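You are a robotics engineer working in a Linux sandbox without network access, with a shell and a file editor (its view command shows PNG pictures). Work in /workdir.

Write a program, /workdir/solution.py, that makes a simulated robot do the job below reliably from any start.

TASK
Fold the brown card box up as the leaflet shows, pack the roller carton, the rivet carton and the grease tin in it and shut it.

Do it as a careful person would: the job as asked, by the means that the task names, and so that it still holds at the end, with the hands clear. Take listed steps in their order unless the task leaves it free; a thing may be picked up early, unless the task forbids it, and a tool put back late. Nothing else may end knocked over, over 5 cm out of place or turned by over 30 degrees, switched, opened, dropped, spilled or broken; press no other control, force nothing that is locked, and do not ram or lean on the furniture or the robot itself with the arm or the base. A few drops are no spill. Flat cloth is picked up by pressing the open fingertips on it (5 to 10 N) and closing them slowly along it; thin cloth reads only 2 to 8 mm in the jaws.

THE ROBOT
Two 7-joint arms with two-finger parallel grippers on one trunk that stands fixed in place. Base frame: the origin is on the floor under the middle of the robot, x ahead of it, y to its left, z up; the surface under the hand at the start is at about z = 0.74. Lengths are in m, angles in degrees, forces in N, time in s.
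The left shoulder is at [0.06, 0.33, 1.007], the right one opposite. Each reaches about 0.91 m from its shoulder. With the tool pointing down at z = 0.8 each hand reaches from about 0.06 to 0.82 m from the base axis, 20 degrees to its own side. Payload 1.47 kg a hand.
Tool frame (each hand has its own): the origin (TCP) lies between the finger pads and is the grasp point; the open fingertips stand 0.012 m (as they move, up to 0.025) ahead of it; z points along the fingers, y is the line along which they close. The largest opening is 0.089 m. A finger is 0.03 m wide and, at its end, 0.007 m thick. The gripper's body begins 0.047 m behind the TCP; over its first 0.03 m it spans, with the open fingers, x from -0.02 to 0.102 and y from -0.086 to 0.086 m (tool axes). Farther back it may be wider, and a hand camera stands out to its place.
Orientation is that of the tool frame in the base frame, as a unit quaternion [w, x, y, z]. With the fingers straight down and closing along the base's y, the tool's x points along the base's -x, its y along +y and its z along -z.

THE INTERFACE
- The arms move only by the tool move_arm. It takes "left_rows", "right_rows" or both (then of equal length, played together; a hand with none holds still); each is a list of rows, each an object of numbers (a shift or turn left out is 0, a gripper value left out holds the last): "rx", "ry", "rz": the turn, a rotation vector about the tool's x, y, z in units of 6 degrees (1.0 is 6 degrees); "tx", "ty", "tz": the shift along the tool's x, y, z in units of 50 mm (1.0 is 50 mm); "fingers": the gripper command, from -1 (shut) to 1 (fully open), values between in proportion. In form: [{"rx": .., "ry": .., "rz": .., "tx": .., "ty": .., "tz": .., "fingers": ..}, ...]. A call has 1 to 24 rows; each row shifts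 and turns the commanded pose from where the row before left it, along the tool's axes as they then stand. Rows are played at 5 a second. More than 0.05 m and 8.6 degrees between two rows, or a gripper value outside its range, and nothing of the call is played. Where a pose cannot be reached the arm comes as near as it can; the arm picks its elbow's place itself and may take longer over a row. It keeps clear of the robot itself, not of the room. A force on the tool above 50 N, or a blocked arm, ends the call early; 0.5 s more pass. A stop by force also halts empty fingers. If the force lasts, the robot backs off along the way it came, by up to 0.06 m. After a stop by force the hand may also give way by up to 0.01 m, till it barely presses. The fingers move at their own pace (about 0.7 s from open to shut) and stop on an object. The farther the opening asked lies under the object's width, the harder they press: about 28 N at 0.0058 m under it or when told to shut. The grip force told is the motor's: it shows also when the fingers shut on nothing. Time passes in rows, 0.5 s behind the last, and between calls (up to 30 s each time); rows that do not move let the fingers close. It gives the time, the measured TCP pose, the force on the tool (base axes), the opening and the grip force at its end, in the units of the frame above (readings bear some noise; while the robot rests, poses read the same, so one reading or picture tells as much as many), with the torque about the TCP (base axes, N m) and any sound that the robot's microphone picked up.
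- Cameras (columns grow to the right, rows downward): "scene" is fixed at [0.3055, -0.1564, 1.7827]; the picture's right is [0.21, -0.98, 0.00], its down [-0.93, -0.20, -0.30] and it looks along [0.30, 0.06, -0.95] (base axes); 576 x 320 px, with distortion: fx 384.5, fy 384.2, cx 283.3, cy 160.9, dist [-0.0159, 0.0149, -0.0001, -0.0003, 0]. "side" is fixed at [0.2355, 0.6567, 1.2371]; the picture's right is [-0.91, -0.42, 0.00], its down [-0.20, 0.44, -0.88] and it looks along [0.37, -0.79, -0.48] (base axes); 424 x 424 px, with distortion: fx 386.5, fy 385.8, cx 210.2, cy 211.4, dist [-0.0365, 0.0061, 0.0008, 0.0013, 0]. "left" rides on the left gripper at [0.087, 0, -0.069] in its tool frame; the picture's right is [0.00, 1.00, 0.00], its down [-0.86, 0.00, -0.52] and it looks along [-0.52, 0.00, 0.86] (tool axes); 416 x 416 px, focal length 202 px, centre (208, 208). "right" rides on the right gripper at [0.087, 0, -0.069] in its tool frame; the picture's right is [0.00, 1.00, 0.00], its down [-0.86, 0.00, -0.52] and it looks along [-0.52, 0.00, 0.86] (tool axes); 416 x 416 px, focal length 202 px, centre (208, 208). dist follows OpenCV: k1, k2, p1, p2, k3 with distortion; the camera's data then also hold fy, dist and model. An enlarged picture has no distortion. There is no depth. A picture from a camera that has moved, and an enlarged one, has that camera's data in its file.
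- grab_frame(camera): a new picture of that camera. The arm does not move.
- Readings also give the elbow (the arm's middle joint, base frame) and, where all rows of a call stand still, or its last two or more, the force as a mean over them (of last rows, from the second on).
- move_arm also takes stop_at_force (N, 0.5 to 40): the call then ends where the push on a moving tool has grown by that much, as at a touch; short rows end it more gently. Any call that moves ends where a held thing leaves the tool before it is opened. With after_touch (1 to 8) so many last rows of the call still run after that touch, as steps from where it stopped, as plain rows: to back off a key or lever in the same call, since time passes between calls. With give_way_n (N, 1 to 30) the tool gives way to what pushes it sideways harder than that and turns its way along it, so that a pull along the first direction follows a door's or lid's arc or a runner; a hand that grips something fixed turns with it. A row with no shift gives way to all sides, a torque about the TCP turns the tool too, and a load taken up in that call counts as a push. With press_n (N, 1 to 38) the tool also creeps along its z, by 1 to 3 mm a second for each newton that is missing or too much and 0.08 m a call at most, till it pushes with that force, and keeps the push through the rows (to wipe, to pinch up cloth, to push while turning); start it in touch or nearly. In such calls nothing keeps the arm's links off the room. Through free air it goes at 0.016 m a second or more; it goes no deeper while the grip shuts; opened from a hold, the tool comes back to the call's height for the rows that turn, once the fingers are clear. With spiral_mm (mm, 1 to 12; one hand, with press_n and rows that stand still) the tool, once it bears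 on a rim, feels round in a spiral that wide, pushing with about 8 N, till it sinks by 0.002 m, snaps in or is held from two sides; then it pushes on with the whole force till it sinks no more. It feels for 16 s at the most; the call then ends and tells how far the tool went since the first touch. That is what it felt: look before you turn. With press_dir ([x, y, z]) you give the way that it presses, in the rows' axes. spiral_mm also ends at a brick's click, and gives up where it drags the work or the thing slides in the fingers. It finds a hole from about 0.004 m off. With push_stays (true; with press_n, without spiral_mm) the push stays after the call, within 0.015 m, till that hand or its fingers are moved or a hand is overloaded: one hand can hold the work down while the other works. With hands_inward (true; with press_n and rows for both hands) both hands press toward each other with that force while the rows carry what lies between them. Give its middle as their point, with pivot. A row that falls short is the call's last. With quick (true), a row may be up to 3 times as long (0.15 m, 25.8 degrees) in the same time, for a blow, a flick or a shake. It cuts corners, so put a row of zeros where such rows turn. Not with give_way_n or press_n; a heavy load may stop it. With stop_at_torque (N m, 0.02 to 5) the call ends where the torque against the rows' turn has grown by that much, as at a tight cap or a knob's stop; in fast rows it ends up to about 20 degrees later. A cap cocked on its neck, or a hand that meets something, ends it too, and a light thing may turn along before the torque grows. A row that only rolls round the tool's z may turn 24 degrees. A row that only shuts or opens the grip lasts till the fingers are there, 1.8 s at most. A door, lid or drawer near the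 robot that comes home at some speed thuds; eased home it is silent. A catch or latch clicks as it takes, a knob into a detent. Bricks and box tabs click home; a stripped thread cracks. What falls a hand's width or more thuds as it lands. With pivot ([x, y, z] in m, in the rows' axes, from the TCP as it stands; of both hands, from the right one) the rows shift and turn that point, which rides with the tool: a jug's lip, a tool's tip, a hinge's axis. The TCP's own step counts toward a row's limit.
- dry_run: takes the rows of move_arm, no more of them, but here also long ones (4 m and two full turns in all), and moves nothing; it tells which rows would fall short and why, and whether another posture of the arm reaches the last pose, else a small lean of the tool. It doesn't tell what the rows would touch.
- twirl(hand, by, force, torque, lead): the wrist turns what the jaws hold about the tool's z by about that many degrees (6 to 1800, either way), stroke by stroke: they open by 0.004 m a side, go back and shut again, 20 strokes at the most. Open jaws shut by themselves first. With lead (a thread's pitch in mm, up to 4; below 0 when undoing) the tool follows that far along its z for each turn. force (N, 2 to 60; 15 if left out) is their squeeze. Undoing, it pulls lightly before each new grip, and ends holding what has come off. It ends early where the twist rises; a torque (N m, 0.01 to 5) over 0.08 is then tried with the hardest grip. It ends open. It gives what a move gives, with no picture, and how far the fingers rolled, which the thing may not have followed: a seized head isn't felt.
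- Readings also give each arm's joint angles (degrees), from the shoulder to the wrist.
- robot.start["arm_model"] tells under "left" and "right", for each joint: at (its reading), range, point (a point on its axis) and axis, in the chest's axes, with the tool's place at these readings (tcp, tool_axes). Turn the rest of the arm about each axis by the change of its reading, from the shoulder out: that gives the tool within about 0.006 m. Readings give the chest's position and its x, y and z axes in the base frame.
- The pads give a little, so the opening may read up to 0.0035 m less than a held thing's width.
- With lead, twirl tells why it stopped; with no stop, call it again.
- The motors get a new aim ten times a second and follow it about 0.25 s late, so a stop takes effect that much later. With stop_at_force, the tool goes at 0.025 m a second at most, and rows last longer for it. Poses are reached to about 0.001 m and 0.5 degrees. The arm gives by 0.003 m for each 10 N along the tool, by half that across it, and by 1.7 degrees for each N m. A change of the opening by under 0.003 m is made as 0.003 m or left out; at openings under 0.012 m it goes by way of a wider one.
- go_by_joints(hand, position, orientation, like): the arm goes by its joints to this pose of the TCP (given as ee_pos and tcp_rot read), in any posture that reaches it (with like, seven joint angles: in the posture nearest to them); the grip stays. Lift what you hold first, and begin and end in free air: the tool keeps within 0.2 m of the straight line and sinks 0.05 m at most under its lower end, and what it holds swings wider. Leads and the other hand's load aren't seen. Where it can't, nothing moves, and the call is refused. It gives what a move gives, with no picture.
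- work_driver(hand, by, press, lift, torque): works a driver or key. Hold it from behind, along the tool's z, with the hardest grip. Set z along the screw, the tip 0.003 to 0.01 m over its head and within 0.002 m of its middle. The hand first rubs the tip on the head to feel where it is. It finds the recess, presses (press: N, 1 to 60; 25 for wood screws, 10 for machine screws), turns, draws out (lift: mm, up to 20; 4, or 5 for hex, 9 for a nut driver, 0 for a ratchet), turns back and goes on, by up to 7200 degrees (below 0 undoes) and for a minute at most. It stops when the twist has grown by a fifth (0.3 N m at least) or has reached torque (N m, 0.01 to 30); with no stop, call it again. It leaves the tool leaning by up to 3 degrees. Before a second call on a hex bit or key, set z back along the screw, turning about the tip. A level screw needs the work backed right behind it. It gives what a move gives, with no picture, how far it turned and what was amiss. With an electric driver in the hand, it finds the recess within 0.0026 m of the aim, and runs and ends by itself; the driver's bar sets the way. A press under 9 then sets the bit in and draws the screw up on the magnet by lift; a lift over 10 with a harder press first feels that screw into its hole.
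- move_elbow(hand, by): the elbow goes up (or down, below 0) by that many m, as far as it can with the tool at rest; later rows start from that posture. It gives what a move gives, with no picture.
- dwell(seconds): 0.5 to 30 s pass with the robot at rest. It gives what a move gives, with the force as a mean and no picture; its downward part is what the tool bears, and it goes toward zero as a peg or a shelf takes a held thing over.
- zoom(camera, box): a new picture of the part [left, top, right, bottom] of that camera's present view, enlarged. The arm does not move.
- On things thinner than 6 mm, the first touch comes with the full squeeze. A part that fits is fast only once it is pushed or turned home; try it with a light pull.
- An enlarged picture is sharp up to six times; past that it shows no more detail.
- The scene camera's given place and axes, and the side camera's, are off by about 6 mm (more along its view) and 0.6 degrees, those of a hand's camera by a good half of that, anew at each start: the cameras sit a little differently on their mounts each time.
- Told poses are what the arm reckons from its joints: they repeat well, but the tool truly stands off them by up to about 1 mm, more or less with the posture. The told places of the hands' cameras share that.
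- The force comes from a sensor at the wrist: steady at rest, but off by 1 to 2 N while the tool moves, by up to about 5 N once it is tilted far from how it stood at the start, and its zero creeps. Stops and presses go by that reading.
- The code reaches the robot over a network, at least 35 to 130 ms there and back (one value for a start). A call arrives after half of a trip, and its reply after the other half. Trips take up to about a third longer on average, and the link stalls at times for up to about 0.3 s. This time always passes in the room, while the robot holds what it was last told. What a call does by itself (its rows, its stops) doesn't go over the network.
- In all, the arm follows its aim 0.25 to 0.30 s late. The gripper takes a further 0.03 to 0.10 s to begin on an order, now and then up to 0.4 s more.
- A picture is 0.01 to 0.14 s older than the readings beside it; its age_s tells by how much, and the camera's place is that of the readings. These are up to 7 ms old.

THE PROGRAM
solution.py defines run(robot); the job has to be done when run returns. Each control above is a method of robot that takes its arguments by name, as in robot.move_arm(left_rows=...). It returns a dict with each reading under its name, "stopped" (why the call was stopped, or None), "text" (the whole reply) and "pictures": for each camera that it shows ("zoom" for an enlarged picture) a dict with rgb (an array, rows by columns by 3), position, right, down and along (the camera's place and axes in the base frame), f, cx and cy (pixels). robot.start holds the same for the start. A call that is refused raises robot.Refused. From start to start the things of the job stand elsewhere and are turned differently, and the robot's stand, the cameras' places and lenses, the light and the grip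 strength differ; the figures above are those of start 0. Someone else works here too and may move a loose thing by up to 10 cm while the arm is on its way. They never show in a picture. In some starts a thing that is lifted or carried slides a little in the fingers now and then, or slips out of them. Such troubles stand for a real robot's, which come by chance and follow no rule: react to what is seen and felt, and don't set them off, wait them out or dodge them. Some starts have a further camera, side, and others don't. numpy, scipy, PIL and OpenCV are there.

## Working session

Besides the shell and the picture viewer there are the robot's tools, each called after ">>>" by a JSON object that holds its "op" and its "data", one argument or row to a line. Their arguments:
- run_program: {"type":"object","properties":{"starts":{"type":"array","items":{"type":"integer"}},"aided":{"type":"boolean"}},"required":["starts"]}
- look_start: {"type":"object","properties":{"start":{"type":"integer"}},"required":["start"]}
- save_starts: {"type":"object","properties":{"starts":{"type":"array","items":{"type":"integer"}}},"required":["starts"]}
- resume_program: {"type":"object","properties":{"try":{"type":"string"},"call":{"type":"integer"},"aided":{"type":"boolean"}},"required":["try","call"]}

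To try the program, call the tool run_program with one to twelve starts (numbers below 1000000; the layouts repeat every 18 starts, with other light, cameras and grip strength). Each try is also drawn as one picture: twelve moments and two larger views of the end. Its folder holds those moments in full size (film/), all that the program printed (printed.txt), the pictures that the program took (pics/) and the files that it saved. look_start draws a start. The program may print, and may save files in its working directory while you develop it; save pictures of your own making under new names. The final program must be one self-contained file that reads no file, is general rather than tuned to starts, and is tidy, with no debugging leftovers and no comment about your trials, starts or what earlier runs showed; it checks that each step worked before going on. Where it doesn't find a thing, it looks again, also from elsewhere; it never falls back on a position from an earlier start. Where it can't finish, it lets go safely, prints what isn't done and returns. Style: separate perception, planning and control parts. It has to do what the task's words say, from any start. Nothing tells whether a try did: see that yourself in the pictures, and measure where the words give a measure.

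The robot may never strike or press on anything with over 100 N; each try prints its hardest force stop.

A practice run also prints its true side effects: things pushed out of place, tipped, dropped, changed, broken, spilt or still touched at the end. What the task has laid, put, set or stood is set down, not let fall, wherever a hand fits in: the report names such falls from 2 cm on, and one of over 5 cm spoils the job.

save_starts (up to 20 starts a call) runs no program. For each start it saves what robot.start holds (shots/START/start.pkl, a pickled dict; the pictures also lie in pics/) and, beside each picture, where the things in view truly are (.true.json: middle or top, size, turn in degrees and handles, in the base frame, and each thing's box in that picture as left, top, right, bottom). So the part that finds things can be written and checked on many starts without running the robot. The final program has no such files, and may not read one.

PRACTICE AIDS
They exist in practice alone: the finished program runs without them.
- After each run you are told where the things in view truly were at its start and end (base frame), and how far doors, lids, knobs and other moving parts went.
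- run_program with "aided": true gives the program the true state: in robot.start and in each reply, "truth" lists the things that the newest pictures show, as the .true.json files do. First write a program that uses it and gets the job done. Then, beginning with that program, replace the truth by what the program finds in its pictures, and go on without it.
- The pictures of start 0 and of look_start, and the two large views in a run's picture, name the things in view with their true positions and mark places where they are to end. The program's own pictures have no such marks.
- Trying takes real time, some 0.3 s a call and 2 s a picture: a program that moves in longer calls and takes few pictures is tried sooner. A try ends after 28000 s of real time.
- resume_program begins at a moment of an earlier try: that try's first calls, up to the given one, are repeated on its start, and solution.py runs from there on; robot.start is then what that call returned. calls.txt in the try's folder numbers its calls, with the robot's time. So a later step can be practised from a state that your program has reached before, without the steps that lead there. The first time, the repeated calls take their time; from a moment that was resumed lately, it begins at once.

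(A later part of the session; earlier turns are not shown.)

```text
truly, parts that move: brown card box right lid wing turns from 90 (shut) to 0 (open) degrees: 0 at the start, 0 to 158.8 on the way, 95 at the end; brown card box lid turns from 90 (shut) to 0 (open) degrees: 0 at the start, -0.7 to 92.2 on the way, 92.2 at the end; brown card box lid flap turns from 90 (shut) to 0 (open) degrees: 0 at the start, 0 to 131.3 on the way, 87.6 at the end; brown card box right back ear turns from 90 (shut) to 0 (open) degrees: 0 at the start, -27.9 to 152 on the way, 88.6 at the end; brown card box back wall turns from 90 (shut) to 0 (open) degrees: -0 at the start, -0.2 to 90.5 on the way, 90.5 at the end; brown card box left lid wing turns from 90 (shut) to 0 (open) degrees: 0 at the start, 0 to 162.3 on the way, 97.2 at the end; brown card box right front ear turns from 90 (shut) to 0 (open) degrees: -0 at the start, -27.9 to 151 on the way, 89.6 at the end; brown card box left back ear turns from 90 (shut) to 0 (open) degrees: 0 at the start, -30.9 to 151.5 on the way, 88.4 at the end
The box is folded, packed and shut.

start 265: the program ran to its end; ended at 1042 s after 615 calls; force stops 0; side effects: none; picture: runs/065_start265/film.png
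truly, at the start (base frame, m): brown card box middle [0.482, -0.109, 0.741], turned 175.0 degrees; roller carton middle [0.381, 0.119, 0.75], turned -74.0 degrees; brown card box inside top [0.481, -0.11, 0.743], turned 175.0 degrees; rivet carton middle [0.635, 0.121, 0.748], turned 140.0 degrees; grease tin middle [0.401, -0.562, 0.748], turned 168.0 degrees; brown card box inner wall middle [0.498, 0.068, 0.741], turned to -0.0 degrees (shut 90.0, open 0.0); brown card box wall top middle [0.495, 0.039, 0.741], turned to -0.0 degrees (shut 90.0, open 0.0); brown card box front wall middle [0.492, 0.009, 0.741], turned to -0.0 degrees (shut 90.0, open 0.0); brown card box right front ear middle [0.38, 0.019, 0.741], turned to -0.0 degrees (shut 90.0, open 0.0); brown card box lid middle [0.461, -0.339, 0.741], turned to 0.0 degrees (shut 90.0, open 0.0); brown card box lid flap middle [0.451, -0.447, 0.741], turned to 0.0 degrees (shut 90.0, open 0.0); brown card box right lid wing middle [0.358, -0.333, 0.741], turned to 0.0 degrees (shut 90.0, open 0.0); brown card box left front ear middle [0.605, -0.002, 0.741], turned to -0.0 degrees (shut 90.0, open 0.0); brown card box left lid wing middle [0.563, -0.352, 0.741], turned to 0.0 degrees (shut 90.0, open 0.0); brown card box back wall middle [0.471, -0.226, 0.741], turned to -0.0 degrees (shut 90.0, open 0.0); brown card box right side middle [0.369, -0.098, 0.741], turned to 0.0 degrees (shut 90.0, open 0.0)
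truly, at the end (base frame, m): brown card box middle [0.491, -0.018, 0.741], turned -178.0 degrees; roller carton middle [0.469, -0.061, 0.753], turned 2.0 degrees; brown card box inside top [0.491, -0.02, 0.743], turned -178.0 degrees; rivet carton middle [0.455, 0.012, 0.751], turned -178.0 degrees; grease tin middle [0.532, 0.001, 0.751], turned 170.0 degrees; brown card box wall top middle [0.489, 0.071, 0.795], turned to 87.6 degrees (shut 90.0, open 0.0); brown card box lid flap middle [0.489, 0.062, 0.771], turned to 87.1 degrees (shut 90.0, open 0.0); brown card box front wall middle [0.489, 0.074, 0.768], turned to 89.5 degrees (shut 90.0, open 0.0); brown card box inner wall middle [0.489, 0.067, 0.769], turned to 91.6 degrees (shut 90.0, open 0.0); brown card box left front ear middle [0.546, 0.072, 0.768], turned to 89.6 degrees (shut 90.0, open 0.0); brown card box lid middle [0.491, -0.025, 0.794], turned to 92.7 degrees (shut 90.0, open 0.0); brown card box right front ear middle [0.431, 0.069, 0.768], turned to 89.6 degrees (shut 90.0, open 0.0); brown card box left lid wing middle [0.571, -0.019, 0.773], turned to 96.8 degrees (shut 90.0, open 0.0); brown card box right lid wing middle [0.412, -0.024, 0.773], turned to 95.8 degrees (shut 90.0, open 0.0); brown card box left side middle [0.578, -0.015, 0.768], turned to 89.8 degrees (shut 90.0, open 0.0); brown card box back wall middle [0.494, -0.111, 0.768], turned to 87.7 degrees (shut 90.0, open 0.0)
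truly, parts that move: brown card box inner wall turns from 90 (shut) to 0 (open) degrees: -0 at the start, -1 to 108.6 on the way, 91.6 at the end; brown card box wall top turns from 90 (shut) to 0 (open) degrees: -0 at the start, -0 to 151.3 on the way, 87.6 at the end; brown card box front wall turns from 90 (shut) to 0 (open) degrees: -0 at the start, -0.1 to 89.9 on the way, 89.5 at the end; brown card box right front ear turns from 90 (shut) to 0 (open) degrees: -0 at the start, -27.9 to 153.5 on the way, 89.6 at the end; brown card box lid turns from 90 (shut) to 0 (open) degrees: 0 at the start, -0.7 to 92.7 on the way, 92.7 at the end; brown card box lid flap turns from 90 (shut) to 0 (open) degrees: 0 at the start, 0 to 132.6 on the way, 87.1 at the end; brown card box right lid wing turns from 90 (shut) to 0 (open) degrees: 0 at the start, 0 to 160 on the way, 95.8 at the end; brown card box left front ear turns from 90 (shut) to 0 (open) degrees: -0 at the start, -39.5 to 150.5 on the way, 89.6 at the end
pack the roller carton: the grip on the roller carton missed
pack the roller carton: the roller carton has been moved
The box is folded, packed and shut.
```

View /workdir/runs/065_start253/film.png

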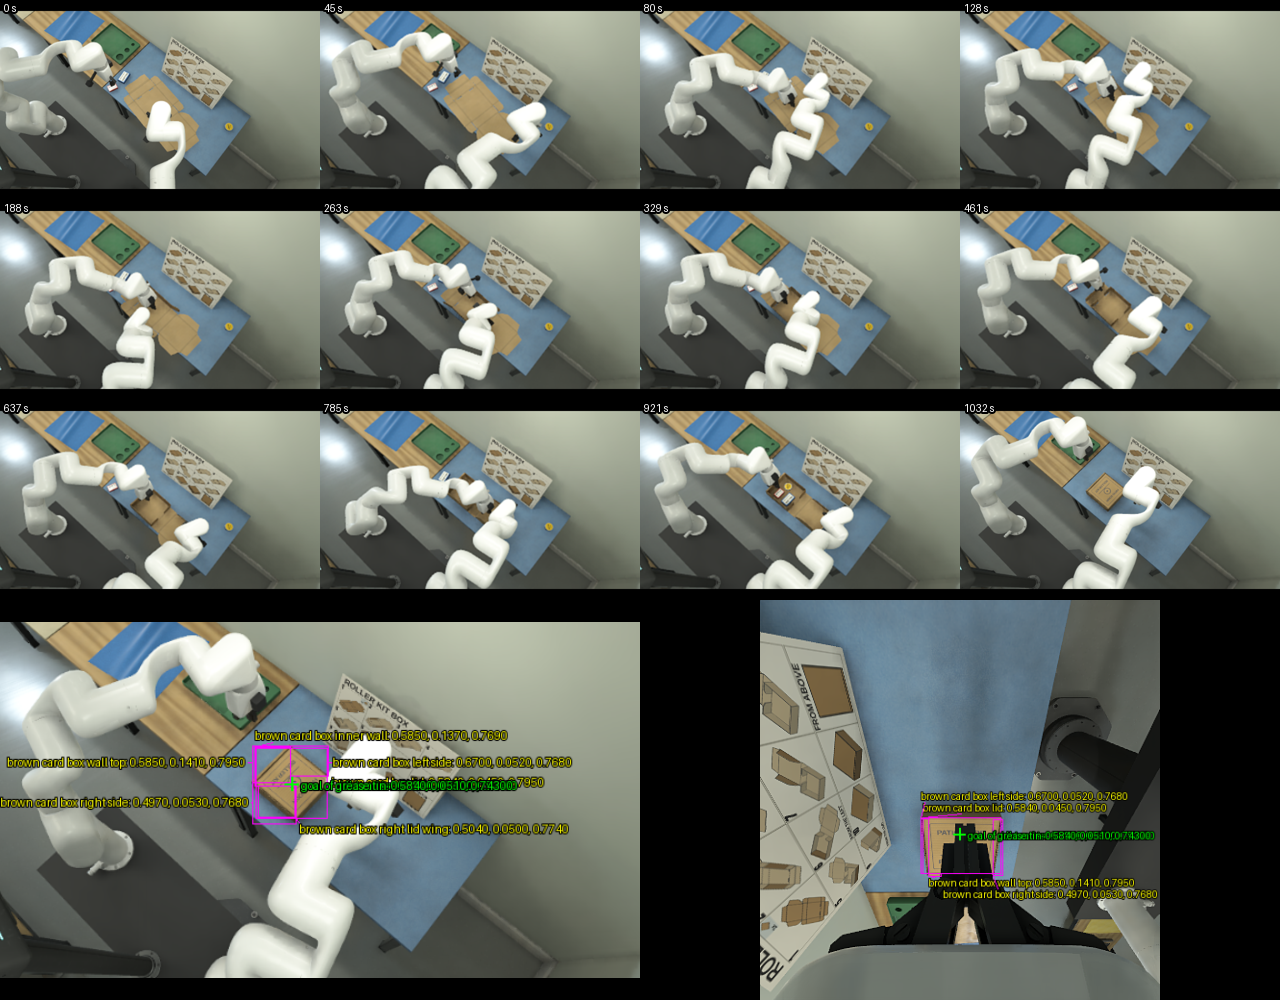

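```bash
cd /workdir; cmp solution.py runs/065_start265/solution.py && cmp solution.py runs/063_start233/solution.py && echo same; grep -nE "open\(|pickle|truth|#dev|dev_|imwrite|np\.(load|save)" solution.py; for r in runs/06[345]_*; do grep -v "folded, packed and shut" $r/printed.txt | sed "s|^|$(basename $r): |"; done; grep -l "folded, packed and shut" runs/06[345]_*/printed.txt | wc -l; ls runs/065_start253/film
```

```text
same
063_start234: fold the far side: the grip on the roller carton missed
063_start234: fold the far side: the roller carton has been moved
063_start246: fold the far side: it slipped out of the fingers
064_start244: pack the roller carton: the grip on the roller carton missed
064_start248: fold the flap: the finger slipped off the edge
064_start249: fold the far side: it slipped out of the fingers
064_start250: pack the grease tin: the grip on the grease tin missed
064_start250: pack the grease tin: the grease tin has been moved
065_start260: pack the rivet carton: the grip on the rivet carton missed
065_start260: pack the rivet carton: the rivet carton has been moved
065_start265: pack the roller carton: the grip on the roller carton missed
065_start265: pack the roller carton: the roller carton has been moved
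30
00_0s.png
01_45s.png
02_80s.png
03_128s.png
04_188s.png
05_263s.png
06_329s.png
07_461s.png
08_637s.png
09_785s.png
10_921s.png
11_1032s.png
```

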